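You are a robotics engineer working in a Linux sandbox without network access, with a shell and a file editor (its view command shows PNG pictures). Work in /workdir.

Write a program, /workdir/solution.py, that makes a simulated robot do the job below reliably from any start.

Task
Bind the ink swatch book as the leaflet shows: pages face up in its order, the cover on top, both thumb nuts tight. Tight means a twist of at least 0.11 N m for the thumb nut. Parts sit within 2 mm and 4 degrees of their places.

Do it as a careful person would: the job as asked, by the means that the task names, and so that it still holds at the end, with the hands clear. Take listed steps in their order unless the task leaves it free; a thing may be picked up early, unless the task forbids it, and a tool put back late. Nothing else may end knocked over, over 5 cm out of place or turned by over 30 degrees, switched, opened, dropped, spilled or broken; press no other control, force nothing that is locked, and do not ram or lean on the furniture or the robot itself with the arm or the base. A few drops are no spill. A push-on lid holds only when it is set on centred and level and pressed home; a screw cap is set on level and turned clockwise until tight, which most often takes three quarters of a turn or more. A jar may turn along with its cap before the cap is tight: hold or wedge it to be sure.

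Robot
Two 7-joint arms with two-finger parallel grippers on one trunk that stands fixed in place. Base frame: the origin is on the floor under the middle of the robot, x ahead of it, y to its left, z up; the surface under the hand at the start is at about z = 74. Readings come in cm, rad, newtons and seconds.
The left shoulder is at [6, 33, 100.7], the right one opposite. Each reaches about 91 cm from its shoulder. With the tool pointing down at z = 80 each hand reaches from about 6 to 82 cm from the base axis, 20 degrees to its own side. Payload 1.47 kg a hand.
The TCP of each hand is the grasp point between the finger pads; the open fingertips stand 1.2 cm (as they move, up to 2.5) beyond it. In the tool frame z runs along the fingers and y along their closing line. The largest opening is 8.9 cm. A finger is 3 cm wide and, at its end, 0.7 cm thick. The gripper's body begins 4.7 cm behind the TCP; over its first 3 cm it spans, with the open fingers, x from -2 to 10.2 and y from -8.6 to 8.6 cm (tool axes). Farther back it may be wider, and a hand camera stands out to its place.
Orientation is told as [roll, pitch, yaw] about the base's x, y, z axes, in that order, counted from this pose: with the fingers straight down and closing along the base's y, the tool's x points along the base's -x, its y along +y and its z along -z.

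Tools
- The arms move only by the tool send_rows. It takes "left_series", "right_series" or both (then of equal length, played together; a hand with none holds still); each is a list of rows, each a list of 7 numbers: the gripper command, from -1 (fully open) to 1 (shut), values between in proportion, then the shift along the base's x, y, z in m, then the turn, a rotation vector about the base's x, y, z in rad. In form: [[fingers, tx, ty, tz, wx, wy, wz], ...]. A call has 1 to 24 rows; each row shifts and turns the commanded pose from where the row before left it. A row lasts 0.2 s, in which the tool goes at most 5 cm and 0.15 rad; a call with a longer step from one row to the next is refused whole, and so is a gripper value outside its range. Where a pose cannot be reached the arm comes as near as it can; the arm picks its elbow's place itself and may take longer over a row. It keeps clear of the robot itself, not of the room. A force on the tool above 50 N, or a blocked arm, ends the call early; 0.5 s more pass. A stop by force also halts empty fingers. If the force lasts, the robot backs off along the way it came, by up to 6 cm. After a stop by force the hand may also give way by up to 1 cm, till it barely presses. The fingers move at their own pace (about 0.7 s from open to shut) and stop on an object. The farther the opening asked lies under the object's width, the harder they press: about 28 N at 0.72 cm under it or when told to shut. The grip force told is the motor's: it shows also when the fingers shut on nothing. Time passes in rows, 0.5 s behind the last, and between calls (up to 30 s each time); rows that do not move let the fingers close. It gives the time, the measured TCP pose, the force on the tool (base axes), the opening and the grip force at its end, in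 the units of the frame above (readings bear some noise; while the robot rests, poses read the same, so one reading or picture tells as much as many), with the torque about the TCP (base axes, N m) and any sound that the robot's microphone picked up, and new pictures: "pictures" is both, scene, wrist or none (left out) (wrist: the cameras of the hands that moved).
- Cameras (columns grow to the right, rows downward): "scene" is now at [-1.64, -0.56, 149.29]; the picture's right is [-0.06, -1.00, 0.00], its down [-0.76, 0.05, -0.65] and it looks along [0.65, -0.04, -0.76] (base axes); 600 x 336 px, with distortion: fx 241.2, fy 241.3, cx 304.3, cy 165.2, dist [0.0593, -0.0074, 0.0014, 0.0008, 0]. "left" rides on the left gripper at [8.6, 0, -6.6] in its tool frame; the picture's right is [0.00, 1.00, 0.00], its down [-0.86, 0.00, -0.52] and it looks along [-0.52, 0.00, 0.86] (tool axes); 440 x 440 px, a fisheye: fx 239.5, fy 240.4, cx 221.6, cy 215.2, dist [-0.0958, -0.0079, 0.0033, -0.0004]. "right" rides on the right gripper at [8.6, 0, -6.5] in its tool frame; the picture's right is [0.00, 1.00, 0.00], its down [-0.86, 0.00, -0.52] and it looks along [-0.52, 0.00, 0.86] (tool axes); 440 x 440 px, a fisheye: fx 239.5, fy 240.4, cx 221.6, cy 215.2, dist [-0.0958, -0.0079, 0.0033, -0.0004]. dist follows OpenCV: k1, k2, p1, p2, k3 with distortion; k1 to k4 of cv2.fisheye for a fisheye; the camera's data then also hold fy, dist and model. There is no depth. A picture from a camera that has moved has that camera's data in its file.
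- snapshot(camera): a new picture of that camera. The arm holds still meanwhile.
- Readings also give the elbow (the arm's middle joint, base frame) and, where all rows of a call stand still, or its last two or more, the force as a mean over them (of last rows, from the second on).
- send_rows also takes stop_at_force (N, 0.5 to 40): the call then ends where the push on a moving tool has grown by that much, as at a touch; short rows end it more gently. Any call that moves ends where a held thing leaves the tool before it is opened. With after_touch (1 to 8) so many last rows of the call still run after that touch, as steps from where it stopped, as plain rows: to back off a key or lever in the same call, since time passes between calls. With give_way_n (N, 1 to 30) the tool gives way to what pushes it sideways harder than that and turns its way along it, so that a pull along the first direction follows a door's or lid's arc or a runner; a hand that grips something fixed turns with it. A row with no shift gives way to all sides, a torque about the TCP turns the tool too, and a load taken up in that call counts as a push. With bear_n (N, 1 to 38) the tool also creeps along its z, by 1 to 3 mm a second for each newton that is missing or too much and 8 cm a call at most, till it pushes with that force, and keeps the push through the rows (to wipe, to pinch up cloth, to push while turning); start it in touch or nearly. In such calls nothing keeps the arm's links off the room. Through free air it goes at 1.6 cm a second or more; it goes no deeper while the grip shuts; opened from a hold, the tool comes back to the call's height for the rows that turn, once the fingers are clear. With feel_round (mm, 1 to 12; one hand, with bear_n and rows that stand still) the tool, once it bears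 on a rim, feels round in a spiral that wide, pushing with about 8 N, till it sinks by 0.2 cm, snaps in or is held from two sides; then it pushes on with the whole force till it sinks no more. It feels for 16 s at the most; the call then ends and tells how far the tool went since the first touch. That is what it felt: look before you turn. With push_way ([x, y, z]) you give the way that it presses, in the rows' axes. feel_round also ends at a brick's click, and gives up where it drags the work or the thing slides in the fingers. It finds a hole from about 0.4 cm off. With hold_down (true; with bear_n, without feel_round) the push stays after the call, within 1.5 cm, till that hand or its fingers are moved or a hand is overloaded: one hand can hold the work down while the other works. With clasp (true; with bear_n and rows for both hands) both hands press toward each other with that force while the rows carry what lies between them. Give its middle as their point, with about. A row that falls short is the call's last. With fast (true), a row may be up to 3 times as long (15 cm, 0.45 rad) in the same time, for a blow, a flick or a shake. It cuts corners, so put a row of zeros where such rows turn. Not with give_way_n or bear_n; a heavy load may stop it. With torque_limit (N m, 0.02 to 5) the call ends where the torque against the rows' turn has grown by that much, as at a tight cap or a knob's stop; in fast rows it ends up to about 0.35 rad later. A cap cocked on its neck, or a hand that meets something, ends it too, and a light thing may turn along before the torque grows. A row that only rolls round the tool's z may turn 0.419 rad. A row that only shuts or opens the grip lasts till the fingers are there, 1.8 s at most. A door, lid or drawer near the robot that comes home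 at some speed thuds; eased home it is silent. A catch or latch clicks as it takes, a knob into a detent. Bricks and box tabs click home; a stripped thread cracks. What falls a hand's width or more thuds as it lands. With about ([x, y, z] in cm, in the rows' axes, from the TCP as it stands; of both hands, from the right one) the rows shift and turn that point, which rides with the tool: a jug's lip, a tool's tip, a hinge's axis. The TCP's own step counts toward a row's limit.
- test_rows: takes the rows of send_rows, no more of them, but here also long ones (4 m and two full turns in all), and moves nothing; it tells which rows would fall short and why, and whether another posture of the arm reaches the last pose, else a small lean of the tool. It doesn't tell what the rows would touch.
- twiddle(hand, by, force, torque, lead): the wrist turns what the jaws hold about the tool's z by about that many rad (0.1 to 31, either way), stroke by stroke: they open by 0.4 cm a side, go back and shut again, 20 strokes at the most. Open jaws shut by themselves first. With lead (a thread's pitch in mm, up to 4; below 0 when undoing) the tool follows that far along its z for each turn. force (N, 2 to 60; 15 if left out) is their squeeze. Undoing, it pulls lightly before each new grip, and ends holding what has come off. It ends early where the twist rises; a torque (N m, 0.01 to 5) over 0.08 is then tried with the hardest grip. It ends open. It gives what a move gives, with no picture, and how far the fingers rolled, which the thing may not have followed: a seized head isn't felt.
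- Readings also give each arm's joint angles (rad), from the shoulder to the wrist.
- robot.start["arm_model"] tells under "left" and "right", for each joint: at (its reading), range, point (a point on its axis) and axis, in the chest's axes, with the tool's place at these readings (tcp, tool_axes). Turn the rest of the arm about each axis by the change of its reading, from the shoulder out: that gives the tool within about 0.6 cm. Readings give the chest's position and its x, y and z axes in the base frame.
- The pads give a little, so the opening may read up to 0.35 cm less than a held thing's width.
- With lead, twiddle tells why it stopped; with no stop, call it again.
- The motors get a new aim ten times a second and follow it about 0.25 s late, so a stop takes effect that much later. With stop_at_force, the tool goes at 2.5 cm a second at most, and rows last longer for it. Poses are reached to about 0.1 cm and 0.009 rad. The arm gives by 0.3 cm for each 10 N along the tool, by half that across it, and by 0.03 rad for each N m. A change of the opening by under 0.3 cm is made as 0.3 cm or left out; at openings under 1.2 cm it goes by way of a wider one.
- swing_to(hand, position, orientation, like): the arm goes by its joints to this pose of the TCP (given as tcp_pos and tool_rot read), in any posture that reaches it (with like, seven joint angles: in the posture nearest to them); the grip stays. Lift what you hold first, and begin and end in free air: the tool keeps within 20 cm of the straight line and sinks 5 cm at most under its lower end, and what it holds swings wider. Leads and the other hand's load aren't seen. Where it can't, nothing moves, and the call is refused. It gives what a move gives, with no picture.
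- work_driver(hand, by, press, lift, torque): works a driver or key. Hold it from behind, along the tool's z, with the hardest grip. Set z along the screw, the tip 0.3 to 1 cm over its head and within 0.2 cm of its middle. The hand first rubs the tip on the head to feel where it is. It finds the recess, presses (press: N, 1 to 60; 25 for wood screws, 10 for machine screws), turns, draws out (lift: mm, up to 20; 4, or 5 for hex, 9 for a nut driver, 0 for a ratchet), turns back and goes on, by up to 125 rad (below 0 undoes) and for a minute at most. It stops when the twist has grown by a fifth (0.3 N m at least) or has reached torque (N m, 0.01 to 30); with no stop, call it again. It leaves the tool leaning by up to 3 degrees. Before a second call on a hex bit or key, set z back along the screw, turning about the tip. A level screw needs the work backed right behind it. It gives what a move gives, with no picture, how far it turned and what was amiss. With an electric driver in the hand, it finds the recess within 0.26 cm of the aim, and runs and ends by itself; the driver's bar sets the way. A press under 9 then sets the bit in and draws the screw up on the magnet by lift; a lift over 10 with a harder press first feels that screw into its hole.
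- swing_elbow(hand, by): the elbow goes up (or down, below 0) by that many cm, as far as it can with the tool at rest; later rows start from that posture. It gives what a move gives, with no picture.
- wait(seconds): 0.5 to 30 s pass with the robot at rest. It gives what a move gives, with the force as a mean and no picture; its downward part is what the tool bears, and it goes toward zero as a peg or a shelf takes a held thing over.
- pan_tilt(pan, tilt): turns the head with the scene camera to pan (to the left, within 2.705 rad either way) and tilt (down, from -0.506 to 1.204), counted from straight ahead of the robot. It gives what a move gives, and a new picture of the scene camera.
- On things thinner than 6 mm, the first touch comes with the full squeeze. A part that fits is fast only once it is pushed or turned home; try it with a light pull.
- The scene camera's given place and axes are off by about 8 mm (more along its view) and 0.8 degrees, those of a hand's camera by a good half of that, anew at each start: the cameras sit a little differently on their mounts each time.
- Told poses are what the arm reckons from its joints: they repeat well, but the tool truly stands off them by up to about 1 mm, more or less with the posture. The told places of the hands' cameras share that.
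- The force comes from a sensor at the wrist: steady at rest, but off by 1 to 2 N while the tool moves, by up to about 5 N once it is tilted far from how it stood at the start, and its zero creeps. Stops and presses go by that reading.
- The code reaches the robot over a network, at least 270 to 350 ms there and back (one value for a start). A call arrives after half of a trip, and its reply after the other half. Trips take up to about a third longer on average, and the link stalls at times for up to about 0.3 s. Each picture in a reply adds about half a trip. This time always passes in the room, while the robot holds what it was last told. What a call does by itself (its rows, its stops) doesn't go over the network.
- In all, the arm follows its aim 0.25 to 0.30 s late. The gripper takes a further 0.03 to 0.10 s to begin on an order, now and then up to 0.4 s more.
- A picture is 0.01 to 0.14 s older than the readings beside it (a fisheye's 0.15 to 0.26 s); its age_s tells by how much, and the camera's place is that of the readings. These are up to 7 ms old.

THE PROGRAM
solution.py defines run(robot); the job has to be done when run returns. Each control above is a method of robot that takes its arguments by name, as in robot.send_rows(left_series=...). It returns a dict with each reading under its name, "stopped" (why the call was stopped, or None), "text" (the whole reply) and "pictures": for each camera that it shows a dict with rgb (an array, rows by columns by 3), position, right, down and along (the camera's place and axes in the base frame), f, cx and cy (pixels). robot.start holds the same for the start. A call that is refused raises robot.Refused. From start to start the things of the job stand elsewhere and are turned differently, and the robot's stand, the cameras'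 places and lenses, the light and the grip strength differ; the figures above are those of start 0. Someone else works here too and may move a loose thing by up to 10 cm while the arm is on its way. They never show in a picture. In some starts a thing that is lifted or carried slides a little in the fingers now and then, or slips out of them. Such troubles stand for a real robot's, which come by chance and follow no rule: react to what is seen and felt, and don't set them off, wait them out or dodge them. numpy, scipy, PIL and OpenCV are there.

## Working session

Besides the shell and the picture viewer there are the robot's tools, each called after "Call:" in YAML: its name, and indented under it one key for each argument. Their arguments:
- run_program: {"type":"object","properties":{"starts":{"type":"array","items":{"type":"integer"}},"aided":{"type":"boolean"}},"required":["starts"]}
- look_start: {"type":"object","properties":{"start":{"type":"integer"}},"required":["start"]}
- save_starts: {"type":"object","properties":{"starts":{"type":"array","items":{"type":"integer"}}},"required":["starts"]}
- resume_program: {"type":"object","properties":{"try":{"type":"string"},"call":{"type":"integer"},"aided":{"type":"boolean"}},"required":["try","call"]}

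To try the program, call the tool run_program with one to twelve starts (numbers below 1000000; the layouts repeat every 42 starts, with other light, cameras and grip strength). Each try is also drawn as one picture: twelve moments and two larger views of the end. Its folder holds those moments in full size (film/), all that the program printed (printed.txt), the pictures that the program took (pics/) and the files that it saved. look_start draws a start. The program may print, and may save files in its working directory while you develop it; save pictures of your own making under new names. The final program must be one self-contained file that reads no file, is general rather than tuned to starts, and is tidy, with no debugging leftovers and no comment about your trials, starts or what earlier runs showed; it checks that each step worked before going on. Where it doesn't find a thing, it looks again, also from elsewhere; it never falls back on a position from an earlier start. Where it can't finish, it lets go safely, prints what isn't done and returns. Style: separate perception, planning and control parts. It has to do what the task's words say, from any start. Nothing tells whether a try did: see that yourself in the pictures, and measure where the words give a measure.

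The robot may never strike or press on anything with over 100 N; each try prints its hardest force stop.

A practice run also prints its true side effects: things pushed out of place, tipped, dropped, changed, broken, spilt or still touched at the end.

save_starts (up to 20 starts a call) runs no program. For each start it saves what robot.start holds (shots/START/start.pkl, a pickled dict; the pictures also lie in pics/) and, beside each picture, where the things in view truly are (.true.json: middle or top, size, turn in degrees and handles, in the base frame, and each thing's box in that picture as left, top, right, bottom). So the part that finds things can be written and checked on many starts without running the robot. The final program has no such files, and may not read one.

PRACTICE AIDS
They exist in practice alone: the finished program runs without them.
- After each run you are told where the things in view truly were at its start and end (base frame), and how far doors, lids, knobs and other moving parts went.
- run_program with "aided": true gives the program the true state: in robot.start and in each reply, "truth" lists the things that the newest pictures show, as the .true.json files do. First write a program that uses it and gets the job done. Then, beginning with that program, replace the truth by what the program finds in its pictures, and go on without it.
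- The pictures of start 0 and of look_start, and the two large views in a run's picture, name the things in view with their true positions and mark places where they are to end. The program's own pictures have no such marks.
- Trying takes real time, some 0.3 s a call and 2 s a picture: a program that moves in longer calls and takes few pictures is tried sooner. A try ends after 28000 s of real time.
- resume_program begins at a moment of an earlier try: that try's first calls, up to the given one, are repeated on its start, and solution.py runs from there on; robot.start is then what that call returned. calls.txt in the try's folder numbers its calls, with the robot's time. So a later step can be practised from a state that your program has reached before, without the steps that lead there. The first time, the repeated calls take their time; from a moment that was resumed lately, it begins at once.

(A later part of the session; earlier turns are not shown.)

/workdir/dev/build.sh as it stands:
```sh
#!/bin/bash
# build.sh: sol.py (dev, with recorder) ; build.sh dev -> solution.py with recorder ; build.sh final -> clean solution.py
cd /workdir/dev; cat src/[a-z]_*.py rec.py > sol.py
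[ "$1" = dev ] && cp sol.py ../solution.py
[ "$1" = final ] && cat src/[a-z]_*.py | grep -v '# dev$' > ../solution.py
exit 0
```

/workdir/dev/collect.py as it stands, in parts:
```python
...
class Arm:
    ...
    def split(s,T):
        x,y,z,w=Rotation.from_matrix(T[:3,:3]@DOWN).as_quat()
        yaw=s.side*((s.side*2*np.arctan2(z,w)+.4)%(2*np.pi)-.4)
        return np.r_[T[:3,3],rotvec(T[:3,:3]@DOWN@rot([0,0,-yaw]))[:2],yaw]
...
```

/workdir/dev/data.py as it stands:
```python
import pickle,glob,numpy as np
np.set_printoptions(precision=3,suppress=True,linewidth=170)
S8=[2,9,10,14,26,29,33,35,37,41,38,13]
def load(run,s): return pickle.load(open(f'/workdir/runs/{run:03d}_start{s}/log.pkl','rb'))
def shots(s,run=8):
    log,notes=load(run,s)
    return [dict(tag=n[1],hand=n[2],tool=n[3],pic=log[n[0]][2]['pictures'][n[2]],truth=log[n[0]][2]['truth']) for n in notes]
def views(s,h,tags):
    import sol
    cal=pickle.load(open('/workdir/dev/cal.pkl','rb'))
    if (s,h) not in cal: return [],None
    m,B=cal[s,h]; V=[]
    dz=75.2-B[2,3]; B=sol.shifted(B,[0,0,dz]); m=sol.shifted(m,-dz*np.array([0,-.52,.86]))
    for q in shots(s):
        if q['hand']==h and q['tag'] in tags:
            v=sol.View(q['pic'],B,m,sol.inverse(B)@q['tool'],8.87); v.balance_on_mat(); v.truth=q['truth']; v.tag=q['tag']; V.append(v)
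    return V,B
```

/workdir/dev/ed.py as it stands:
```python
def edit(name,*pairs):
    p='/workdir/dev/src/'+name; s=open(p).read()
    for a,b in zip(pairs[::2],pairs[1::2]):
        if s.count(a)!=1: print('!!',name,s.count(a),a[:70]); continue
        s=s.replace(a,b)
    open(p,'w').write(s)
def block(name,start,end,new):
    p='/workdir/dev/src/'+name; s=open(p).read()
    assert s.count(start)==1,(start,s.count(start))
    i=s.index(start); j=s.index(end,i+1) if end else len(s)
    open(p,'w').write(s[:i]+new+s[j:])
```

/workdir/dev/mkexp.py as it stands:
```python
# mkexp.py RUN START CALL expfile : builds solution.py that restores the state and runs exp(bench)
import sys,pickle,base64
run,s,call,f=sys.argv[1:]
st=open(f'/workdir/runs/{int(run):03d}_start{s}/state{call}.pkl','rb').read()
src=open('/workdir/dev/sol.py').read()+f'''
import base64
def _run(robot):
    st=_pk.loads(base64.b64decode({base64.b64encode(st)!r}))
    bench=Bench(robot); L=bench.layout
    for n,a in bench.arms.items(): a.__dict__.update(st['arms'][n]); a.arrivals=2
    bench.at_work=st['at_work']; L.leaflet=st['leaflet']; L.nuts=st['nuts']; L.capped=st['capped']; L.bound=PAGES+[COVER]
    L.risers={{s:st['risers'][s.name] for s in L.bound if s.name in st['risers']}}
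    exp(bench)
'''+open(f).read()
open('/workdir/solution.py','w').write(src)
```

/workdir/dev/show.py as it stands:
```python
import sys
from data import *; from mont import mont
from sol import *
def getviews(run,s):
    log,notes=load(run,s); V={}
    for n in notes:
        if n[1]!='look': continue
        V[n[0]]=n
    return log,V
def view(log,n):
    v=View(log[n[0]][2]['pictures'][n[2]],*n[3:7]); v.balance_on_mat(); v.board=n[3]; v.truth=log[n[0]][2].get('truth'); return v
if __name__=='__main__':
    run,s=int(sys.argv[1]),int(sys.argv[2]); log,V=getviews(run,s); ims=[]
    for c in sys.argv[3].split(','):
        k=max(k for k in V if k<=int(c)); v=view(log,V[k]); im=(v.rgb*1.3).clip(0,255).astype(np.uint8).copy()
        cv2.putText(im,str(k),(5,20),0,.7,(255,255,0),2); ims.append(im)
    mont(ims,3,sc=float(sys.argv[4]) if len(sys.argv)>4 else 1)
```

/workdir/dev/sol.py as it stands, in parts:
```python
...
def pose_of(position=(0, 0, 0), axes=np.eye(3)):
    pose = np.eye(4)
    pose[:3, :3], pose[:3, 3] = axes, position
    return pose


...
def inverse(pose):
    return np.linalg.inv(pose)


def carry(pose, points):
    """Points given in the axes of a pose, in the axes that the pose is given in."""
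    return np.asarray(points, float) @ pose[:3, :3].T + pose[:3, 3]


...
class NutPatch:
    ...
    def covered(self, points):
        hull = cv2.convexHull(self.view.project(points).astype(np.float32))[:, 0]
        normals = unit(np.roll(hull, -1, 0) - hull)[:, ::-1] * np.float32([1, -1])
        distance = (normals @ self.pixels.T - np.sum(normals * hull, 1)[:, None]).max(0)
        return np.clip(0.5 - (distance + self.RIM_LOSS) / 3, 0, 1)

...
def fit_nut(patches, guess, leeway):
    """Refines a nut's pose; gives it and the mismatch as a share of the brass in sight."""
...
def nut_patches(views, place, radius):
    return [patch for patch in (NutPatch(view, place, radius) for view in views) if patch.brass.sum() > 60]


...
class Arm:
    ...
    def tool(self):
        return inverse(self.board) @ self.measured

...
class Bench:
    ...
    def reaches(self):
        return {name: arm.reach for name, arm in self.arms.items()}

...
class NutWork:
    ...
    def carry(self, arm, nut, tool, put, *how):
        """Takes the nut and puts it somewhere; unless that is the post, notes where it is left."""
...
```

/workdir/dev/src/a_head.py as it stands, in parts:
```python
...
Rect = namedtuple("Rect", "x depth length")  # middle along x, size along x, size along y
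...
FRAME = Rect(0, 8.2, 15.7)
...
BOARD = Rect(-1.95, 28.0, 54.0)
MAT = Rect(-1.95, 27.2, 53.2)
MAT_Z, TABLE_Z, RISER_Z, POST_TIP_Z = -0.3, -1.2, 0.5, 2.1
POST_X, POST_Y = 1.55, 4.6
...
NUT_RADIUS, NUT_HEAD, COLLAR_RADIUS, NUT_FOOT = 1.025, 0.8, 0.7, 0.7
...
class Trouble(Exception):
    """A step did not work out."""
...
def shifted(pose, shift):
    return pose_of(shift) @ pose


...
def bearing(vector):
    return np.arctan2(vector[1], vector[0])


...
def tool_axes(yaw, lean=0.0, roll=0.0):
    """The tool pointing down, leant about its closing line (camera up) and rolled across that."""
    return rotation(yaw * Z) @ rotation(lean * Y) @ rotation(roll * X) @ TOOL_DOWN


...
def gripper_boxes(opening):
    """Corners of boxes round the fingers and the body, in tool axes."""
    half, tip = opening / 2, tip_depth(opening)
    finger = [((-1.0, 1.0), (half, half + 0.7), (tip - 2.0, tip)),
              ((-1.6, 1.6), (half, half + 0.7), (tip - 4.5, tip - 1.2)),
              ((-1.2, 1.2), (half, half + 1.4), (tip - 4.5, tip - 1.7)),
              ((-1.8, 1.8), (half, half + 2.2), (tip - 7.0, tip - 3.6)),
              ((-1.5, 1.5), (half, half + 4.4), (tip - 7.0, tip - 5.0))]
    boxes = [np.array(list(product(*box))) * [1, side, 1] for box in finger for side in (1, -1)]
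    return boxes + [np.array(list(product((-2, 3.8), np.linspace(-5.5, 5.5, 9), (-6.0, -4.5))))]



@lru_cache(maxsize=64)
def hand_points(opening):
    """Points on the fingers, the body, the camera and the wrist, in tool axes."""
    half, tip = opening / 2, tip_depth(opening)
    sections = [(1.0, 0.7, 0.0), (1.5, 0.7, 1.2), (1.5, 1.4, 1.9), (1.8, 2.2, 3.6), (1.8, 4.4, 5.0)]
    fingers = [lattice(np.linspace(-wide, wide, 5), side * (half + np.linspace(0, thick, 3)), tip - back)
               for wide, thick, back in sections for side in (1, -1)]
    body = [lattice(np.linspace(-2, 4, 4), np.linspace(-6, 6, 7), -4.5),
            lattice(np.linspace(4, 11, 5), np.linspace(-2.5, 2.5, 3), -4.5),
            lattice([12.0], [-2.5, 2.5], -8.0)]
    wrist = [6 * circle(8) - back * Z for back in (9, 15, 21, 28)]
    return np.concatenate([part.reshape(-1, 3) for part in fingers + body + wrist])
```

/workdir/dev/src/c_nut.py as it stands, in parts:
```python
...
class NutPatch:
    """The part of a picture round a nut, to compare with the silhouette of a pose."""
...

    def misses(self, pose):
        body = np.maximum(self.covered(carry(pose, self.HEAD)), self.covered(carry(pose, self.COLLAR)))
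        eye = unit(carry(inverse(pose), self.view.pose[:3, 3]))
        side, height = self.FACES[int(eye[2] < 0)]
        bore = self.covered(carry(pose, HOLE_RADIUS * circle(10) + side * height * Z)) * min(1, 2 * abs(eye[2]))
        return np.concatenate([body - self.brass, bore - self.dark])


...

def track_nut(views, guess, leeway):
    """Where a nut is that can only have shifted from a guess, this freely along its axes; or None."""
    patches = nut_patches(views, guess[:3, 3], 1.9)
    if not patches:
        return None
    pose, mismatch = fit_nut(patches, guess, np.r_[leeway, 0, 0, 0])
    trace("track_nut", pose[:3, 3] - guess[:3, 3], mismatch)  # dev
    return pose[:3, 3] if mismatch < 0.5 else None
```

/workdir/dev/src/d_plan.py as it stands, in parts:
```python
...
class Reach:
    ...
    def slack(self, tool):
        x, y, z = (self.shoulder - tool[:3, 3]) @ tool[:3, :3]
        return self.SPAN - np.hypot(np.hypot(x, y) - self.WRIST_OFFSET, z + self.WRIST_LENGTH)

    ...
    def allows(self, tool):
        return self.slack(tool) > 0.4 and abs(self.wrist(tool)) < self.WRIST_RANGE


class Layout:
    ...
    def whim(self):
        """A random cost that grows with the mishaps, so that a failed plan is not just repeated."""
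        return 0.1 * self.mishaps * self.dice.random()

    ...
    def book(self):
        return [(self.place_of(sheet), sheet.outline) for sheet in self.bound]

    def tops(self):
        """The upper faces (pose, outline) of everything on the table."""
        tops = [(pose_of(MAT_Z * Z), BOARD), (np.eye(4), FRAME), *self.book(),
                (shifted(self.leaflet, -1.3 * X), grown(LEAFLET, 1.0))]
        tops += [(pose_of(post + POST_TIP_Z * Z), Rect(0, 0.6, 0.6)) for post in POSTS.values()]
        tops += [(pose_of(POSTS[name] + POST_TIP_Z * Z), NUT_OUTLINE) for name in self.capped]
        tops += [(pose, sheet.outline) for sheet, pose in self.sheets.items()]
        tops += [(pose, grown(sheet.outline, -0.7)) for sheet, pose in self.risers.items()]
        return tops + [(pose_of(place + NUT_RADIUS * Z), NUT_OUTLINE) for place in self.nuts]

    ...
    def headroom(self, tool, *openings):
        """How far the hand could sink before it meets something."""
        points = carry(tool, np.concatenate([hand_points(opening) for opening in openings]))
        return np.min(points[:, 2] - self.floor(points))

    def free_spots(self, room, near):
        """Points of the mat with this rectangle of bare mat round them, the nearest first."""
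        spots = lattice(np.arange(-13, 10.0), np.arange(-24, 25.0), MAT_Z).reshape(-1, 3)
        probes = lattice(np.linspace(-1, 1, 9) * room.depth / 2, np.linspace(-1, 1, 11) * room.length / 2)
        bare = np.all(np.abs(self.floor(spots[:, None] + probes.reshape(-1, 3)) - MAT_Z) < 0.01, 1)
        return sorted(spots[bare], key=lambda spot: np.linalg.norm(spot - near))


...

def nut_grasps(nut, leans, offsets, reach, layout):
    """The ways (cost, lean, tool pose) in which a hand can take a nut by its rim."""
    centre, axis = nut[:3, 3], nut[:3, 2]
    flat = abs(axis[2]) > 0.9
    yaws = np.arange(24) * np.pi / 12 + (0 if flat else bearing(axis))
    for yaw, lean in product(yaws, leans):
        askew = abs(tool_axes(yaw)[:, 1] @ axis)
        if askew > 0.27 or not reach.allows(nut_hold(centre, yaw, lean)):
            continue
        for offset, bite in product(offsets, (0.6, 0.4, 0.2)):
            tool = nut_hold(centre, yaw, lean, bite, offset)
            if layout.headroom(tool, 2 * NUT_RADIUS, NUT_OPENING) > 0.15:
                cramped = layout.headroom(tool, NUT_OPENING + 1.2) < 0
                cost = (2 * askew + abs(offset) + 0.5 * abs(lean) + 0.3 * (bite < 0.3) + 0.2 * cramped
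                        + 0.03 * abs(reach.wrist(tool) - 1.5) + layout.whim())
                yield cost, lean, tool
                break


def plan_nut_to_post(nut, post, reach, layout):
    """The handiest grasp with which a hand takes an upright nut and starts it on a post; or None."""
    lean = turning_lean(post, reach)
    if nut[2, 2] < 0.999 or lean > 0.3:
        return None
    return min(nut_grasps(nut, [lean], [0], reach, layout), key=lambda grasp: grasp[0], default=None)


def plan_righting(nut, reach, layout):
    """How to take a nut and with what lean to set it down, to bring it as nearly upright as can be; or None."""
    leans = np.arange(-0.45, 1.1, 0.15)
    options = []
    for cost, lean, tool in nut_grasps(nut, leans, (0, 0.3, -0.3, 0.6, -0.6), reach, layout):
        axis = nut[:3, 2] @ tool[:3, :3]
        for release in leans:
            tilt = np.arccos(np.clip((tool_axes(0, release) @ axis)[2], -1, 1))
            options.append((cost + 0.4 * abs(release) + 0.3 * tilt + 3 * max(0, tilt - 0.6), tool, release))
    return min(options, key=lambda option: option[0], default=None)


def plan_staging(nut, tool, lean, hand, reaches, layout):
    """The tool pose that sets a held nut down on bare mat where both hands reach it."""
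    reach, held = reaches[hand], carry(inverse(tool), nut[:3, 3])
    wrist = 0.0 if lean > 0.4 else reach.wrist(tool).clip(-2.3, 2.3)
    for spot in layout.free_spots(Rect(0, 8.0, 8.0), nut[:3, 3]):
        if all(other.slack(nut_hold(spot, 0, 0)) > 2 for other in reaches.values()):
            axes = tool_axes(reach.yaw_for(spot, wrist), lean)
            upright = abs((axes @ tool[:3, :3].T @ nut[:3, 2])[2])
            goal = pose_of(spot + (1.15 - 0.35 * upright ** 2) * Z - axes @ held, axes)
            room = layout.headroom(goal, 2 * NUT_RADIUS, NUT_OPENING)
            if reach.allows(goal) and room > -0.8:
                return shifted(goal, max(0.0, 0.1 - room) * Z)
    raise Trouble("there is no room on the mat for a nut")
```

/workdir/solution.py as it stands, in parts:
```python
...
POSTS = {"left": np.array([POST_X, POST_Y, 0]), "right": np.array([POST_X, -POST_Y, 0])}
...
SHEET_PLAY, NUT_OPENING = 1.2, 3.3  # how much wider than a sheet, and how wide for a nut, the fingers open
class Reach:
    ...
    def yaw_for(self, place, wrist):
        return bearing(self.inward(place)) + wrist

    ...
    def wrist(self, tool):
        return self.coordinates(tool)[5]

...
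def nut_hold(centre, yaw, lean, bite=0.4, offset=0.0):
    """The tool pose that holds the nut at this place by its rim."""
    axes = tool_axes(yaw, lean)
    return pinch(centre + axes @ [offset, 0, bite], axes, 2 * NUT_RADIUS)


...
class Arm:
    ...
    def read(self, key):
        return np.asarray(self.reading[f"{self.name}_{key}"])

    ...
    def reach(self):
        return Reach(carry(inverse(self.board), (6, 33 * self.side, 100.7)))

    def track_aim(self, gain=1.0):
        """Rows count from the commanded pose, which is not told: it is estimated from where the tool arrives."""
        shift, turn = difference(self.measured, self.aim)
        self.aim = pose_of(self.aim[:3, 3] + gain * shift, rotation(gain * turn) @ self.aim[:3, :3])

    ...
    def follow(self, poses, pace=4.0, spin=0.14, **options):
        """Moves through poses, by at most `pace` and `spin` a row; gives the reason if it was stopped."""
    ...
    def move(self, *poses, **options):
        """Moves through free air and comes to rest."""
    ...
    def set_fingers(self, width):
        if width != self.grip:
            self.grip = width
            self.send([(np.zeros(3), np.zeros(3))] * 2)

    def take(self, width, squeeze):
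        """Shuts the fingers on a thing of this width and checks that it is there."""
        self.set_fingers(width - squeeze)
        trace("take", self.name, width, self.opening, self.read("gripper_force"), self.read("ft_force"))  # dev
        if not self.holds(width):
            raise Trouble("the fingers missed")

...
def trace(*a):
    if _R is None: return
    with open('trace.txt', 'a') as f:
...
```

```bash
cd /workdir/dev && cat > /tmp/e2.py <<'EOF'
def exp(bench):
    arm=bench.arms['left']; r=bench.robot
    def ang(tag):
        o=r.snapshot(camera='left')
        trace('ANGLE',tag,[(t['centre'],t['yaw']) for t in o.get('truth',[]) if 'nut' in t['name'] or 'plate' in t['name']])
    def txt(o): return [l for l in o['text'].split('\n') if not l.startswith(('left_','right_','chest','head','time_s','left joints'))]
    y=arm.reach.yaw_for(POSTS['left'],1.5)
    P=lambda y: nut_hold(POSTS['left']+1.85*Z,y,0,bite=.25)
    def home(to=y):
        arm.track_aim(); arm.grip=0.123
        arm.set_fingers(NUT_OPENING)
        y0=arm.reach.yaw_for(POSTS['left'],arm.reach.wrist(arm.target))
        arm.move(*[P(a) for a in np.linspace(y0,to,10)])
    home(); ang('start')
    for tq in (0.11,0.13,0.15,0.18):
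        arm.reading=o=r.twiddle(hand='left',by=2.0,force=15,torque=tq,lead=0.9)
        trace('twiddle',tq,txt(o),o['stopped']); ang(tq); home()
    for rep in range(2):
        arm.take(2.05,2.05)
        for k in range(1,9):
            arm.follow([P(y-.1*k)]); trace(k,arm.read('wrist_torque'),txt(arm.reading))
        ang('steps'); home()
    arm.take(2.05,2.05); arm.follow([P(y-.14*k) for k in range(1,11)],spin=.145); trace('slow',arm.read('wrist_torque'),txt(arm.reading)); ang('slow'); home()
    arm.take(2.05,2.05); arm.follow([P(y-.4*k) for k in range(1,5)],spin=.41); trace('fast',arm.read('wrist_torque'),txt(arm.reading)); ang('fast'); home(y-1.5)
    arm.take(2.05,2.05)
    for k in range(1,21):
        arm.follow([P(y-1.5+.06*k)]); trace('undo',k,arm.read('wrist_torque'),txt(arm.reading))
        if k%2==0: ang('undo')
EOF
./build.sh; python3 mkexp.py 10 2 236 /tmp/e2.py; python3 -c "import ast;ast.parse(open('/workdir/solution.py').read())"
```

```text
(no output)
```

Call:
resume_program:
  try: "010_start2"
  call: 236
  aided: true

```text
start 2: the program ran to its end; ended at 623 s after 84 calls; force stops 0; side effects: book nut0 is still touched; picture: runs/013_start2/film.png
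truly, at the start (base frame, cm): green swatch page middle [67.1, -17.5, 75.8], turned -90.0 degrees; gold swatch page middle [51.9, -17.5, 75.8], turned -90.0 degrees; red swatch page middle [67.7, 18.5, 75.8], turned -90.0 degrees; blue swatch page middle [60.0, -17.5, 75.8], turned -90.0 degrees; swatch book cover middle [60.3, 18.5, 75.8], turned -90.0 degrees; thumb nut middle [49.6, 19.1, 75.4], turned 166.0 degrees; thumb nut middle [46.6, 8.1, 75.0], turned -92.0 degrees; binding board middle [61.5, 0.5, 74.8], turned -90.0 degrees; binding plate middle [63.4, 0.5, 76.1], turned -90.0 degrees
truly, at the end (base frame, cm): green swatch page middle [63.6, 0.6, 75.3], turned -89.0 degrees; gold swatch page middle [63.9, 0.6, 75.5], turned -89.0 degrees; red swatch page middle [64.2, 0.5, 75.8], turned -89.0 degrees; blue swatch page middle [64.4, 0.5, 76.0], turned -89.0 degrees; swatch book cover middle [64.8, 0.6, 76.3], turned -90.0 degrees; thumb nut middle [65.0, 5.1, 76.9], turned 145.0 degrees; thumb nut middle [46.6, 8.1, 75.0], turned -92.0 degrees; binding plate middle [63.4, 0.5, 76.1], turned -89.0 degrees; binding board middle [61.5, 0.5, 74.8], turned -90.0 degrees; swatch book leaflet middle [87.3, 10.8, 87.3], turned -91.0 degrees
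```

```bash
cut -c1-420 /workdir/runs/013_start2/trace.txt
```

```text
3 475 ANGLE start [([65.0, 5.2, 76.9], 151.0), ([46.6, 8.1, 75.0], -92.0), ([63.5, 0.6, 76.1], -90.0)]
4 488 twiddle 0.11 ['fingers rolled: 0.192', 'strokes: 2', 'stopped: the twist at the wrist rose to the torque asked for'] the twist at the wrist rose to the torque asked for
5 488 ANGLE 0.11 [([65.0, 5.1, 76.9], 127.0), ([46.6, 8.1, 75.0], -92.0), ([63.5, 0.5, 76.1], -90.0)]
8 504 twiddle 0.13 ['fingers rolled: 0.035', 'strokes: 2', 'stopped: the twist at the wrist rose to the torque asked for'] the twist at the wrist rose to the torque asked for
9 504 ANGLE 0.13 [([65.0, 5.1, 76.9], 124.0), ([46.6, 8.1, 75.0], -92.0), ([63.5, 0.5, 76.1], -90.0)]
12 521 twiddle 0.15 ['fingers rolled: 0.035', 'strokes: 2', 'stopped: the twist at the wrist rose to the torque asked for'] the twist at the wrist rose to the torque asked for
13 521 ANGLE 0.15 [([65.0, 5.1, 76.9], 119.0), ([46.6, 8.1, 75.0], -92.0), ([63.5, 0.5, 76.1], -90.0)]
16 539 twiddle 0.18 ['fingers rolled: 0.401', 'strokes: 2', 'stopped: the twist at the wrist rose to the torque asked for'] the twist at the wrist rose to the torque asked for
17 539 ANGLE 0.18 [([65.0, 5.1, 76.9], 111.0), ([46.6, 8.1, 75.0], -92.0), ([63.5, 0.5, 76.1], -89.0)]
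20 546 take left 2.05 2.04 23.8 [0.4 0.5 0.6]
21 547 1 [-0.03  0.02  0.24] []
22 548 2 [-0.03  0.04  0.17] []
23 549 3 [-0.08  0.    0.13] []
24 550 4 [ 0.02 -0.01  0.06] []
25 551 5 [-0.02  0.    0.09] []
26 552 6 [-0.01  0.09  0.18] []
27 553 7 [-0.04  0.03  0.19] []
28 554 8 [-0.01  0.01  0.14] []
29 554 ANGLE steps [([65.0, 5.1, 76.9], 102.0), ([46.6, 8.1, 75.0], -92.0), ([63.4, 0.5, 76.1], -91.0)]
32 561 take left 2.05 2.04 23.7 [0.2 0.1 0.2]
33 562 1 [-0.07 -0.04  0.11] []
34 563 2 [ 0.02 -0.07  0.19] []
35 564 3 [-0.04  0.    0.18] []
36 565 4 [-0.03  0.01  0.08] []
37 566 5 [-0.02 -0.02  0.08] []
38 568 6 [-0.05 -0.01  0.15] []
39 569 7 [-0.03 -0.01  0.24] []
40 570 8 [ 0.   -0.02  0.2 ] []
41 570 ANGLE steps [([65.0, 5.1, 76.9], 100.0), ([46.6, 8.1, 75.0], -92.0), ([63.4, 0.6, 76.1], -90.0)]
44 576 take left 2.05 2.04 23.3 [ 0.3 -0.3  0.3]
45 579 slow [-0.04  0.03  0.1 ] []
46 579 ANGLE slow [([65.0, 5.1, 76.9], 99.0), ([46.6, 8.1, 75.0], -92.0), ([63.4, 0.5, 76.1], -91.0)]
49 588 take left 2.05 2.07 23.5 [-0.3  0.4  0.1]
50 590 fast [ 0.   -0.05  0.02] []
51 590 ANGLE fast [([65.0, 5.1, 77.0], 97.0), ([46.6, 8.1, 75.0], -92.0), ([63.5, 0.5, 76.1], -90.0)]
54 596 take left 2.05 2.07 23.6 [-0.3  0.2  0.2]
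55 597 undo 1 [-0.08  0.   -0.1 ] []
56 598 undo 2 [-0.05  0.01 -0.1 ] []
57 598 ANGLE undo [([65.0, 5.1, 76.9], 99.0), ([46.6, 8.1, 75.0], -92.0), ([63.5, 0.5, 76.1], -90.0)]
58 600 undo 3 [-0.09  0.02 -0.08] []
59 601 undo 4 [-0.01  0.   -0.05] []
60 601 ANGLE undo [([65.0, 5.1, 76.9], 99.0), ([46.6, 8.1, 75.0], -92.0), ([63.4, 0.5, 76.1], -89.0)]
61 603 undo 5 [-0.01  0.01 -0.09] []
62 604 undo 6 [-0.04 -0.03 -0.17] []
63 604 ANGLE undo [([65.0, 5.1, 76.9], 100.0), ([46.6, 8.1, 75.0], -92.0), ([63.4, 0.5, 76.1], -89.0)]
64 605 undo 7 [-0.05  0.   -0.18] []
65 606 undo 8 [-0.06  0.02 -0.21] []
66 606 ANGLE undo [([65.0, 5.1, 76.9], 103.0), ([46.6, 8.1, 75.0], -92.0), ([63.4, 0.5, 76.1], -89.0)]
67 608 undo 9 [-0.06  0.06 -0.16] []
68 609 undo 10 [-0.04  0.02 -0.15] []
69 609 ANGLE undo [([65.0, 5.1, 76.9], 110.0), ([46.6, 8.1, 75.0], -92.0), ([63.4, 0.5, 76.1], -89.0)]
70 611 undo 11 [-0.03  0.01 -0.14] []
71 612 undo 12 [-0.12 -0.03 -0.11] []
72 612 ANGLE undo [([65.0, 5.1, 76.9], 117.0), ([46.6, 8.1, 75.0], -92.0), ([63.4, 0.5, 76.1], -89.0)]
73 614 undo 13 [-0.06  0.05 -0.12] []
74 615 undo 14 [-0.05 -0.01 -0.07] []
75 615 ANGLE undo [([65.0, 5.1, 76.9], 124.0), ([46.6, 8.1, 75.0], -92.0), ([63.4, 0.5, 76.1], -89.0)]
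76 616 undo 15 [-0.04 -0.03 -0.08] []
77 617 undo 16 [-0.03  0.02 -0.07] []
78 617 ANGLE undo [([65.0, 5.1, 76.9], 131.0), ([46.6, 8.1, 75.0], -92.0), ([63.4, 0.5, 76.1], -89.0)]
79 619 undo 17 [-0.07 -0.01 -0.05] []
80 620 undo 18 [-0.04 -0.01 -0.04] []
81 620 ANGLE undo [([65.0, 5.1, 76.9], 138.0), ([46.6, 8.1, 75.0], -92.0), ([63.4, 0.5, 76.1], -89.0)]
82 622 undo 19 [-0.05 -0.04 -0.04] []
83 623 undo 20 [-0.04  0.01 -0.07] []
84 623 ANGLE undo [([65.0, 5.1, 76.9], 145.0), ([46.6, 8.1, 75.0], -92.0), ([63.4, 0.5, 76.1], -89.0)]
```

```bash
cd /workdir/dev && grep -h " take " /workdir/runs/0{08,09,10,12}_*/trace.txt -H | awk '$5==2.05{split($1,a,"/"); if($7>m[a[4]])m[a[4]]=$7} END{for(k in m)print k,m[k]}' | sort; cat > /tmp/t6.py <<'EOF'
import sys; sys.path.insert(0,'/workdir/dev')
from show import *
import sol
for s in (2,9,10,14,26,33,35):
    log,V=getviews(12,s)
    T=[l.split() for l in open(f'/workdir/runs/012_start{s}/trace.txt') if 'track_nut' in l]
    for t in T[:12]:
        k=int(t[0]); v=view(log,V[k])
        if v.opening<8: continue
        nuts=[carry(inverse(v.board),x['centre']) for x in v.truth if 'nut' in x['name']]
        for name,post in POSTS.items():
            if np.linalg.norm((v.tool[:3,3]-post)[:2])>12: continue
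            on=[n for n in nuts if np.linalg.norm((n-post)[:2])<.6]
            guess=pose_of(post+2.2*Z); P=nut_patches([v],guess[:3,3],1.9)
            if not P: print(s,k,name,'nopatch',on); continue
            pose,mm=fit_nut(P,guess,np.array([0,0,1,0,0,0.]))
            p=P[0]; body=np.maximum(p.covered(carry(pose,p.HEAD)),p.covered(carry(pose,p.COLLAR)))
            print(s,k,name,'true',[round(n[2],2) for n in on],'fit %.2f mm %.2f cover %.2f n %d'%(pose[2,3],mm,(body*p.brass).sum()/max(body.sum(),1),body.sum()))
EOF
python3 /tmp/t6.py
```

```text
010_start0 27.6
010_start2 23.6
010_start41 28.5
012_start10 28.4
012_start14 21.4
012_start2 24.6
012_start26 28.4
012_start33 21.4
012_start35 28.2
012_start9 28.5
2 196 left true [2.16] fit 2.27 mm 0.21 cover 0.98 n 496
2 196 right nopatch []
2 953 left true [1.66] fit 1.91 mm 0.37 cover 0.99 n 551
2 953 right nopatch []
2 1016 left true [1.66] fit 1.82 mm 0.71 cover 0.99 n 431
2 1016 right nopatch []
9 267 left true [2.28] fit 2.29 mm 0.08 cover 0.97 n 432
9 267 right nopatch []
9 1014 left true [1.78] fit 1.87 mm 0.09 cover 0.99 n 472
9 1014 right nopatch []
9 1482 left true [1.78] fit 1.95 mm 0.11 cover 0.98 n 383
9 1482 right nopatch []
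9 1526 left true [1.78] fit 1.86 mm 0.07 cover 0.98 n 350
9 1526 right true [2.28] fit 2.23 mm 0.06 cover 0.99 n 482
10 217 left true [2.09] fit 2.26 mm 0.13 cover 0.96 n 523
10 217 right nopatch []
10 611 left true [1.59] fit 1.74 mm 0.57 cover 0.98 n 406
10 611 right nopatch []
10 655 left true [1.59] fit 1.97 mm 0.07 cover 0.99 n 387
10 655 right true [2.1] fit 2.32 mm 0.05 cover 0.99 n 475
10 1472 left true [1.59] fit 1.95 mm 0.06 cover 0.99 n 427
10 1472 right true [1.6] fit 1.85 mm 0.10 cover 0.99 n 508
10 1545 left true [1.59] fit 1.91 mm 0.49 cover 0.99 n 604
10 1545 right true [1.6] fit 1.87 mm 0.50 cover 0.99 n 414
14 388 left true [2.12] fit 2.34 mm 0.08 cover 0.98 n 398
14 388 right nopatch []
26 197 left true [2.12] fit 2.35 mm 0.17 cover 0.99 n 463
26 197 right nopatch []
26 805 left true [1.62] fit 1.89 mm 0.29 cover 0.98 n 504
26 805 right nopatch []
26 1493 left true [1.62] fit 1.88 mm 0.63 cover 0.98 n 409
26 1493 right nopatch []
33 245 left true [2.17] fit 2.31 mm 0.13 cover 0.98 n 486
33 245 right nopatch []
33 787 left true [1.67] fit 1.91 mm 0.32 cover 0.99 n 533
33 787 right nopatch []
33 1583 left true [1.67] fit 1.90 mm 0.27 cover 0.99 n 532
33 1583 right nopatch []
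33 1841 left true [1.67] fit 1.95 mm 0.42 cover 0.98 n 439
33 1841 right nopatch []
35 196 left true [2.11] fit 2.33 mm 0.10 cover 0.98 n 464
35 196 right nopatch []
35 935 left true [1.61] fit 1.83 mm 0.65 cover 0.99 n 399
35 935 right nopatch []grep: /workdir/runs/008_*/trace.txt: No such file or directory
```

```bash
cd /workdir/dev && cp -r src old/src2 && python3 - <<'EOF'
from ed import *
edit('a_head.py',
"MAT_Z, TABLE_Z, RISER_Z, POST_TIP_Z = -0.3, -1.2, 0.5, 2.1","TABLE_Z, BOARD_Z, MAT_Z, RISER_Z, POST_TIP_Z = -1.2, -0.45, -0.3, 0.5, 2.1",
"sections = [(1.0, 0.7, 0.0),","sections = [(1.5, 0.7, 0.0),",
"(-6.0, -4.5))))]\n\n\n\n","(-6.0, -4.5))))]\n\n\n")
edit('c_nut.py',
"""    def misses(self, pose):
        body = np.maximum(self.covered(carry(pose, self.HEAD)), self.covered(carry(pose, self.COLLAR)))
""","""    def silhouette(self, pose):
        return np.maximum(self.covered(carry(pose, self.HEAD)), self.covered(carry(pose, self.COLLAR)))

    def shows(self, pose):
        body = self.silhouette(pose)
        return body @ self.brass > max(60, 0.75 * body.sum())

    def misses(self, pose):
""",
"np.concatenate([body - self.brass,","np.concatenate([self.silhouette(pose) - self.brass,")
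block('c_nut.py','\n\ndef track_nut',None,'''
def track_nut(view, guess, leeway):
    """Where a nut is that can only have shifted from a guess, this freely along its axes; or None."""
    patch = NutPatch(view, guess[:3, 3], 1.9)
    pose, _ = fit_nut([patch], guess, np.r_[leeway, 0, 0, 0])
    trace("track_nut", pose[:3, 3] - guess[:3, 3], _, patch.silhouette(pose) @ patch.brass / max(1, patch.silhouette(pose).sum()))  # dev
    return pose[:3, 3] if patch.shows(pose) else None
''')
edit('d_plan.py',
"tops = [(pose_of(MAT_Z * Z), BOARD), (np.eye(4), FRAME), *self.book(),","tops = [(pose_of(BOARD_Z * Z), BOARD), (pose_of(MAT_Z * Z), MAT), (np.eye(4), FRAME), *self.book(),")
block('d_plan.py','def nut_grasps','def plan_nut_to_post','''def nut_grasps(nut, leans, offsets, reach, layout):
    """The ways (cost, lean, tool pose) in which a hand can take a nut by its rim."""
    centre, axis = nut[:3, 3], nut[:3, 2]
    flat = abs(axis[2]) > 0.9
    yaws = np.arange(24) * np.pi / 12 + (0 if flat else bearing(axis))
    pinches = sorted((abs(offset) + 3 * (0.6 - bite) ** 2, offset, bite)
                     for offset, bite in product(offsets, (0.6, 0.4, 0.2, 0.0)))
    for yaw, lean in product(yaws, leans):
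        askew = abs(tool_axes(yaw)[:, 1] @ axis)
        if askew > 0.27 or not reach.allows(nut_hold(centre, yaw, lean)):
            continue
        for weakness, offset, bite in pinches:
            tool = nut_hold(centre, yaw, lean, bite, offset)
            if layout.headroom(tool, 2 * NUT_RADIUS, NUT_OPENING) > 0.15:
                cramped = layout.headroom(tool, NUT_OPENING + 1.2) < 0
                cost = (weakness + 2 * askew + 0.5 * abs(lean) + 0.2 * cramped
                        + 0.03 * abs(reach.wrist(tool) - 1.5) + layout.whim())
                yield cost, lean, tool
                break


''')
block('d_plan.py','def plan_righting',None,'''def plan_righting(nut, reach, layout):
    """How to take a nut and with what lean to set it down so that it falls upright, or else on its rim; or None."""
    options = []
    offsets = np.arange(-0.9, 1.0, 0.3)
    for cost, _, tool in nut_grasps(nut, np.arange(-0.45, 0.7, 0.15), offsets, reach, layout):
        axis = nut[:3, 2] @ tool[:3, :3]
        for release in np.arange(-0.3, 1.25, 0.15):
            tilt = np.arccos(np.clip((tool_axes(0, release) @ axis)[2], -1, 1))
            shortfall = 3 * np.clip(tilt - 0.55, 0, 0.5) + 6 * max(0, tilt - 1.8)
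            options.append((cost + 0.4 * abs(release) + 0.3 * tilt + shortfall, tool, release))
    return min(options, key=lambda option: option[0], default=None)


def plan_staging(nut, tool, lean, hand, reaches, layout):
    """The tool pose that sets a held nut down on bare mat where both hands reach it."""
    reach, held = reaches[hand], carry(inverse(tool), nut[:3, 3])
    wrist = reach.wrist(tool)
    sideways = np.copysign(1.3, wrist) * np.array([1, -1])  # a deep lean outward would fold the wrist over
    wrists = sideways if lean > 0.4 else [wrist.clip(-2.3, 2.3)]
    for spot, wrist in product(layout.free_spots(Rect(0, 8.0, 8.0), nut[:3, 3]), wrists):
        if all(other.slack(nut_hold(spot, 0, 0)) > 2 for other in reaches.values()):
            axes = tool_axes(reach.yaw_for(spot, wrist), lean)
            upright = abs((axes @ tool[:3, :3].T @ nut[:3, 2])[2])
            goal = pose_of(spot + (1.15 - 0.35 * upright ** 2) * Z - axes @ held, axes)
            room = layout.headroom(goal, 2 * NUT_RADIUS, NUT_OPENING)
            if reach.allows(goal) and room > -0.8:
                return shifted(goal, max(0.0, 0.1 - room) * Z)
    raise Trouble("there is no room on the mat for a nut")
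''')
EOF
cat tplan.py; cat data.py; ls /workdir/shots | wc -l; for s in 9 14 26; do echo == $s; grep -E " nut | stage |TROUBLE|short" /workdir/runs/012_start$s/trace.txt | cut -c1-230 | head -24; done
```

```text
from sol import *
import time
REL={'green':(5.6,-18),'gold':(-9.6,-18),'blue':(-1.5,-18),'red':(6.2,18),'cover':(-1.2,18)}
for bx,by in [(61.5,-9.5),(61.5,10.5),(66.5,-9.5),(66.5,-4.5),(66.5,.5),(66.5,10.5),(71.5,-9.5),(71.5,.5),(71.5,10.5)]:
    F=np.array([bx+1.95,by,75.2]); R={h:Reach(np.array([6,33*s,100.7])-F) for h,s in (('left',1),('right',-1))}
    L=Layout()
    for sh in PAGES+[COVER]:
        L.sheets[sh]=pose_of((REL[sh.name][0]-1.95,REL[sh.name][1],.7)); L.risers[sh]=shifted(L.sheets[sh],-.2*Z)
    print(bx,by,[[turning_lean(p,r) for r in R.values()] for p in POSTS.values()],end=' ')
    t=time.time()
    for sh in PAGES+[COVER]:
        try:
            h,hold,g=plan_sheet_move(sh,L.sheets[sh],R,L.without(sh))
            tip=carry(hold,[0,0,tip_depth(sh.outline.depth)])
            print('|',sh.name[:2],h[0],'%.1f %.2f'%(tip[1],tip[2]),hold[:2,2].round(2),int(np.sign(hold[1,0])),'relay%s'%g[:2,3] if g[2,3]<0 else '',end='')
        except Trouble as e: print('|',sh.name,'NONE',end='')
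        del L.sheets[sh]; L.bound.append(sh)
    print(' %.1fs'%(time.time()-t))
import pickle,glob,numpy as np
np.set_printoptions(precision=3,suppress=True,linewidth=170)
S8=[2,9,10,14,26,29,33,35,37,41,38,13]
def load(run,s): return pickle.load(open(f'/workdir/runs/{run:03d}_start{s}/log.pkl','rb'))
def shots(s,run=8):
    log,notes=load(run,s)
    return [dict(tag=n[1],hand=n[2],tool=n[3],pic=log[n[0]][2]['pictures'][n[2]],truth=log[n[0]][2]['truth']) for n in notes]
def views(s,h,tags):
    import sol
    cal=pickle.load(open('/workdir/dev/cal.pkl','rb'))
    if (s,h) not in cal: return [],None
    m,B=cal[s,h]; V=[]
    dz=75.2-B[2,3]; B=sol.shifted(B,[0,0,dz]); m=sol.shifted(m,-dz*np.array([0,-.52,.86]))
    for q in shots(s):
        if q['hand']==h and q['tag'] in tags:
            v=sol.View(q['pic'],B,m,sol.inverse(B)@q['tool'],8.87); v.balance_on_mat(); v.truth=q['truth']; v.tag=q['tag']; V.append(v)
    return V,B
46
== 9
178 320 nut [ 5.359 28.332 -0.287] [-0.064  0.998  0.007]
178 320 stage left [ 0. -0. -1.] 1.77 [-0.3    0.     1.899] 1.05 [-10.421  21.474   1.911]
184 337 TROUBLE the fingers met something on the way down
192 352 nut [ 5.356 28.347 -0.281] [-0.054  0.999 -0.006]
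192 352 stage left [ 0. -0. -1.] 1.764 [0.    0.    1.899] 1.05 [-10.562  21.521   1.911]
198 368 TROUBLE the fingers met something on the way down
206 383 nut [ 5.355 28.347 -0.276] [-0.065  0.998  0.017]
206 383 stage left [-0.01   0.149 -0.989] 1.78 [0.    0.    1.899] 1.05 [-10.562  21.521   1.911]
212 399 TROUBLE the fingers met something on the way down
220 414 nut [ 5.356 28.358 -0.277] [-0.066  0.998  0.021]
220 414 stage left [ 0.01  -0.149 -0.989] 1.768 [-0.3   -0.     2.099] 0.9 [-10.383  21.461   2.136]
239 460 short left [0.075 1.314] [-0.295  1.543  1.641  1.386  1.585 -1.649 -3.061] [-8.92  20.962  4.6  ] ['left hand out of reach, approached as far as the arm can: row 6 (row 6: joint 6, 7 at its end (1 is at the shoulder); sho
239 460 TROUBLE the left hand did not arrive
249 486 nut [-7.551 -8.764  0.491] [ 0.019 -0.022  1.   ]
1010 1522 TROUBLE the nut does not come tight
1507 2178 nut [-9.096 21.066  0.315] [ 0.022 -0.022  1.   ]
== 14
166 312 TROUBLE the cover sheet has slipped
177 329 TROUBLE the fingers missed
206 383 TROUBLE the fingers missed
217 400 TROUBLE the fingers missed
247 452 nut [13.177 23.061 -0.133] [0.999 0.043 0.033]
247 452 stage left [-0. -0. -1.] 0.175 [-0.3   -0.     1.899] 1.05 [-10.417  16.484   1.911]
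252 466 TROUBLE the fingers met something on the way down
260 484 nut [13.186 23.064 -0.144] [ 1.     0.03  -0.007]
260 484 stage left [-0. -0. -1.] 0.162 [-0.3   -0.     1.899] 1.05 [-10.417  16.484   1.911]
265 498 TROUBLE the fingers met something on the way down
273 516 nut [13.165 23.053 -0.151] [0.999 0.031 0.022]
273 516 stage left [-0. -0. -1.] 0.163 [-0.3    0.     1.899] 1.05 [-10.417  16.484   1.911]
278 530 TROUBLE the fingers met something on the way down
286 547 nut [13.175 23.083 -0.149] [0.998 0.055 0.012]
286 547 stage left [-0. -0. -1.] 0.186 [-0.3    0.     1.899] 1.05 [-10.417  16.484   1.911]
291 562 TROUBLE the fingers met something on the way down
299 579 nut [13.176 23.068 -0.115] [0.999 0.028 0.025]
299 579 stage left [-0. -0. -1.] 0.16 [-0.3    0.     1.899] 1.05 [-10.417  16.484   1.911]
304 592 TROUBLE the fingers met something on the way down
312 610 nut [13.186 23.044 -0.139] [0.999 0.049 0.002]
312 610 stage left [-0. -0. -1.] 0.181 [-0.3   -0.     1.899] 1.05 [-10.417  16.484   1.911]
317 624 TROUBLE the fingers met something on the way down
325 642 nut [13.191 23.068 -0.137] [0.999 0.028 0.014]
325 642 stage left [-0. -0. -1.] 0.16 [-0.3    0.     1.899] 1.05 [-10.417  16.484   1.911]
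== 26
178 334 nut [ 9.464 25.312  0.474] [-0.015 -0.01   1.   ]
801 1240 TROUBLE the nut does not come tight
1493 2189 TROUBLE the nut is not on its post
1500 2205 nut [-18.34   18.483  -0.735] [ 0.004  0.016 -1.   ]
1500 2205 stage left [-0.  0. -1.] 0.088 [-0.     0.     2.299] 1.05 [-13.897  18.615   1.911]
1519 2251 nut [-11.014  17.606   0.177] [-0.013  0.018 -1.   ]
1519 2251 stage left [-0. -0. -1.] 1.886 [0.    0.    2.299] 1.05 [-12.9    18.603   1.911]
1539 2301 nut [-9.978 17.675  0.194] [-0.008  0.02  -1.   ]
1539 2301 stage left [ 0. -0. -1.] 2.14 [ 0.    -0.     2.299] 1.05 [-11.892  17.628   1.911]
1559 2351 nut [-9.203 16.703  0.158] [ 0.003  0.024 -1.   ]
1559 2351 stage left [-0. -0. -1.] 0.583 [ 0.    -0.     2.299] 1.05 [-10.884  16.651   1.911]
1578 2397 nut [-8.285 15.672  0.177] [ 0.001  0.033 -0.999]
1578 2397 stage left [ 0. -0. -1.] 2.167 [ 0.    -0.     2.299] 1.05 [-10.884  16.651   1.911]
1598 2448 nut [-8.173 15.522  0.188] [-0.001  0.032 -1.   ]
1598 2448 stage left [-0. -0. -1.] 1.122 [0.    0.    2.299] 1.05 [-10.884  16.651   1.911]
1618 2496 nut [-8.223 15.589  0.165] [ 0.006  0.015 -1.   ]
1618 2496 stage left [-0. -0. -1.] 1.383 [0.    0.    2.299] 1.05 [-10.884  16.651   1.911]
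1638 2545 nut [-8.206 15.471  0.17 ] [-0.01   0.022 -1.   ]
1638 2545 stage left [-0. -0. -1.] 1.646 [0.    0.    2.299] 1.05 [-10.872  15.686   1.911]
```

```bash
cd /workdir/dev && python3 - <<'EOF'
import json,glob
for s in range(46):
    T={}
    for f in glob.glob(f'/workdir/shots/{s}/**/*scene.true.json',recursive=True):
        d=json.load(open(f)); d=d if isinstance(d,list) else d.get('things')
        b=[t for t in d if t['name']=='binding board'][0]
        print(s,b['centre'][:2],b['yaw'],[([round(t['centre'][0]-b['centre'][0]-1.95,1),round(t['centre'][1]-b['centre'][1],1),round(t['centre'][2]-75.2,1)],t['yaw'],t['tilt']) for t in d if 'nut' in t['name']])
EOF
```

```text
0 [61.5, -4.5] -90.0 [([-11.9, 7.1, 0.2], -101.0, 0), ([-13.1, -6.8, 0.2], 143.0, 0)]Traceback (most recent call last):
  File "<stdin>", line 6, in <module>
IndexError: list index out of range
```

```bash
cd /workdir/dev && ls -R /workdir/shots/1; python3 - <<'EOF'
import json,glob
for s in range(46):
    T={}
    for f in glob.glob(f'/workdir/shots/{s}/**/*.true.json',recursive=True):
        d=json.load(open(f)); d=d if isinstance(d,list) else d.get('things')
        for t in d: T[t['name'],tuple(t['centre'])]=t
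    d=list(T.values())
    b=[t for t in d if t['name']=='binding board']; p=[t for t in d if t['name']=='binding plate']
    c=[b[0]['centre'][0]+1.95,b[0]['centre'][1]] if b else p[0]['centre'][:2] if p else None
    if c is None: print(s,'?'); continue
    print(s,c,[([round(t['centre'][0]-c[0],1),round(t['centre'][1]-c[1],1),round(t['centre'][2]-75.2,1)],t['yaw'],t['tilt']) for t in d if 'nut' in t['name']])
EOF
```

```text
/workdir/shots/1:
pics
start.pkl

/workdir/shots/1/pics:
000_left.json
000_left.png
000_left.true.json
000_right.json
000_right.png
000_right.true.json
000_scene.json
000_scene.png
000_scene.true.json
0 [63.45, -4.5] [([-12.0, 7.1, 0.2], -101.0, 0), ([-13.1, -6.8, 0.2], 143.0, 0)]
1 ?
2 [63.45, 0.5] [([-13.9, 18.6, 0.2], 166.0, 0), ([-16.9, 7.6, -0.2], -92.0, 90)]
3 ?
4 [68.45, 0.5] [([-7.8, 5.9, 0.2], 39.0, 0), ([-13.1, -2.2, 0.2], 87.0, 0)]
5 [68.45, 0.5] [([-9.9, 12.1, 0.2], 35.0, 0), ([-9.1, 26.8, 0.2], 145.0, 0)]
6 [63.45, 5.5] [([-9.5, 26.6, 0.2], 139.0, 0), ([-15.1, -1.6, 0.2], -74.0, 0)]
7 [63.45, -9.5] [([-13.4, 16.3, 0.2], -94.0, 0), ([-17.9, 1.7, -0.7], 161.0, 0)]
8 [63.45, -4.5] [([-7.0, -6.8, 0.2], -54.0, 0), ([-5.6, 28.3, -0.7], 165.0, 0)]
9 [63.45, -4.5] [([5.5, 28.2, -0.2], -176.0, 90), ([-7.6, -8.8, 0.2], 93.0, 0)]
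10 [68.45, -9.5] [([-16.7, 7.9, -0.3], 77.0, 50), ([-18.0, 24.3, -0.7], 142.0, 0)]
11 [68.45, 0.5] [([-11.1, 25.8, 0.2], -111.0, 0), ([-12.5, -5.1, 0.2], -115.0, 0)]
12 [68.45, -4.5] [([-10.0, -5.6, 0.2], 94.0, 0), ([-17.5, -15.1, -0.7], 62.0, 0)]
13 ?
14 [63.45, 0.5] [([-12.6, 6.8, 0.2], -22.0, 0), ([13.0, 23.1, -0.2], 92.0, 90)]
15 [63.45, 5.5] [([-13.4, 24.0, 0.2], 100.0, 0), ([-10.5, -1.0, 0.2], -23.0, 0)]
16 [63.45, -4.5] [([-13.5, -8.1, 0.2], -88.0, 0), ([8.8, 28.2, -0.7], 170.0, 0)]
17 [68.45, 0.5] [([-12.4, 18.8, 0.2], -91.0, 0), ([-11.2, -5.1, 0.2], 89.0, 0)]
18 [63.45, -4.5] [([-5.6, 1.7, 0.2], -43.0, 0), ([-15.6, 19.5, 0.2], -99.0, 0)]
19 [63.45, 0.5] [([-7.8, 5.5, 0.2], -60.0, 0), ([-17.6, 7.2, -0.7], -98.0, 0)]
20 [63.45, 0.5] [([-13.4, -1.0, 0.2], 8.0, 0), ([-11.9, 10.0, 0.2], -30.0, 0)]
21 [63.45, 10.5] [([-8.9, 20.3, 0.2], 124.0, 0), ([-9.5, 1.0, 0.2], 85.0, 0)]
22 [63.45, 0.5] [([10.5, 24.3, 0.2], -23.0, 0), ([-7.1, -4.3, 0.2], -87.0, 0)]
23 ?
24 [63.45, -4.5] [([-12.2, 8.2, 0.2], -24.0, 0), ([-15.9, 15.2, 0.2], 73.0, 0)]
25 [68.45, -4.5] [([-13.1, -4.9, 0.2], -121.0, 0), ([-4.4, 28.9, -0.7], 102.0, 0)]
26 [63.45, 0.5] [([9.3, 25.3, 0.2], 56.0, 0), ([-18.5, 18.4, -0.7], -135.0, 180)]
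27 ?
28 [63.45, 0.5] [([-9.7, -5.5, 0.2], 22.0, 0), ([-14.2, 18.8, 0.2], -133.0, 0)]
29 [63.45, 10.5] [([-17.1, -2.7, -0.2], 92.0, 90), ([-6.2, -0.6, 0.2], 102.0, 0)]
30 [63.45, 10.5] [([-13.7, 24.1, 0.2], 77.0, 0), ([-6.6, -6.9, 0.2], 86.0, 0)]
31 ?
32 [68.45, 5.5] [([-14.7, 13.1, 0.2], -172.0, 0), ([-18.0, 4.0, -0.7], 128.0, 0)]
33 [63.45, 0.5] [([-5.4, 27.9, -0.2], -1.0, 90), ([-16.7, 8.0, -0.2], -162.0, 54)]
34 [68.45, -4.5] [([-6.4, 7.2, 0.2], -10.0, 0), ([-5.7, -1.9, 0.2], -117.0, 0)]
35 ?
36 [63.45, 0.5] [([-13.6, 23.9, 0.2], -164.0, 0), ([-14.6, 15.0, 0.2], 124.0, 0)]
37 [68.45, 10.5] [([-1.9, 28.6, -0.7], -113.0, 0), ([-17.0, 24.8, -0.2], 94.0, 90)]
38 [63.45, 5.5] [([-17.1, 2.2, -0.7], -116.0, 0), ([-12.2, -2.3, 0.2], -63.0, 0)]
39 [63.45, 0.5] [([-15.2, 1.6, 0.2], -54.0, 0), ([-15.9, -5.0, 0.2], -96.0, 0)]
40 [63.45, 0.5] [([-15.0, 15.4, 0.2], 45.0, 0), ([-17.9, -6.4, -0.7], -100.0, 0)]
41 [73.45, -9.5] [([-5.7, 5.2, 0.2], -78.0, 0), ([-13.9, 8.3, 0.2], -13.0, 0)]
42 [63.45, -4.5] [([-12.0, 7.1, 0.2], -101.0, 0), ([-13.1, -6.8, 0.2], 143.0, 0)]
43 [68.45, 5.5] [([-14.5, 16.4, 0.2], -45.0, 0), ([-13.5, 2.2, 0.2], 77.0, 0)]
44 [63.45, 0.5] [([-13.9, 18.6, 0.2], 166.0, 0), ([-16.9, 7.6, -0.2], -92.0, 90)]
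45 [68.45, -4.5] [([-13.2, 11.5, 0.2], 89.0, 0), ([-14.0, 16.9, 0.2], 159.0, 0)]
```

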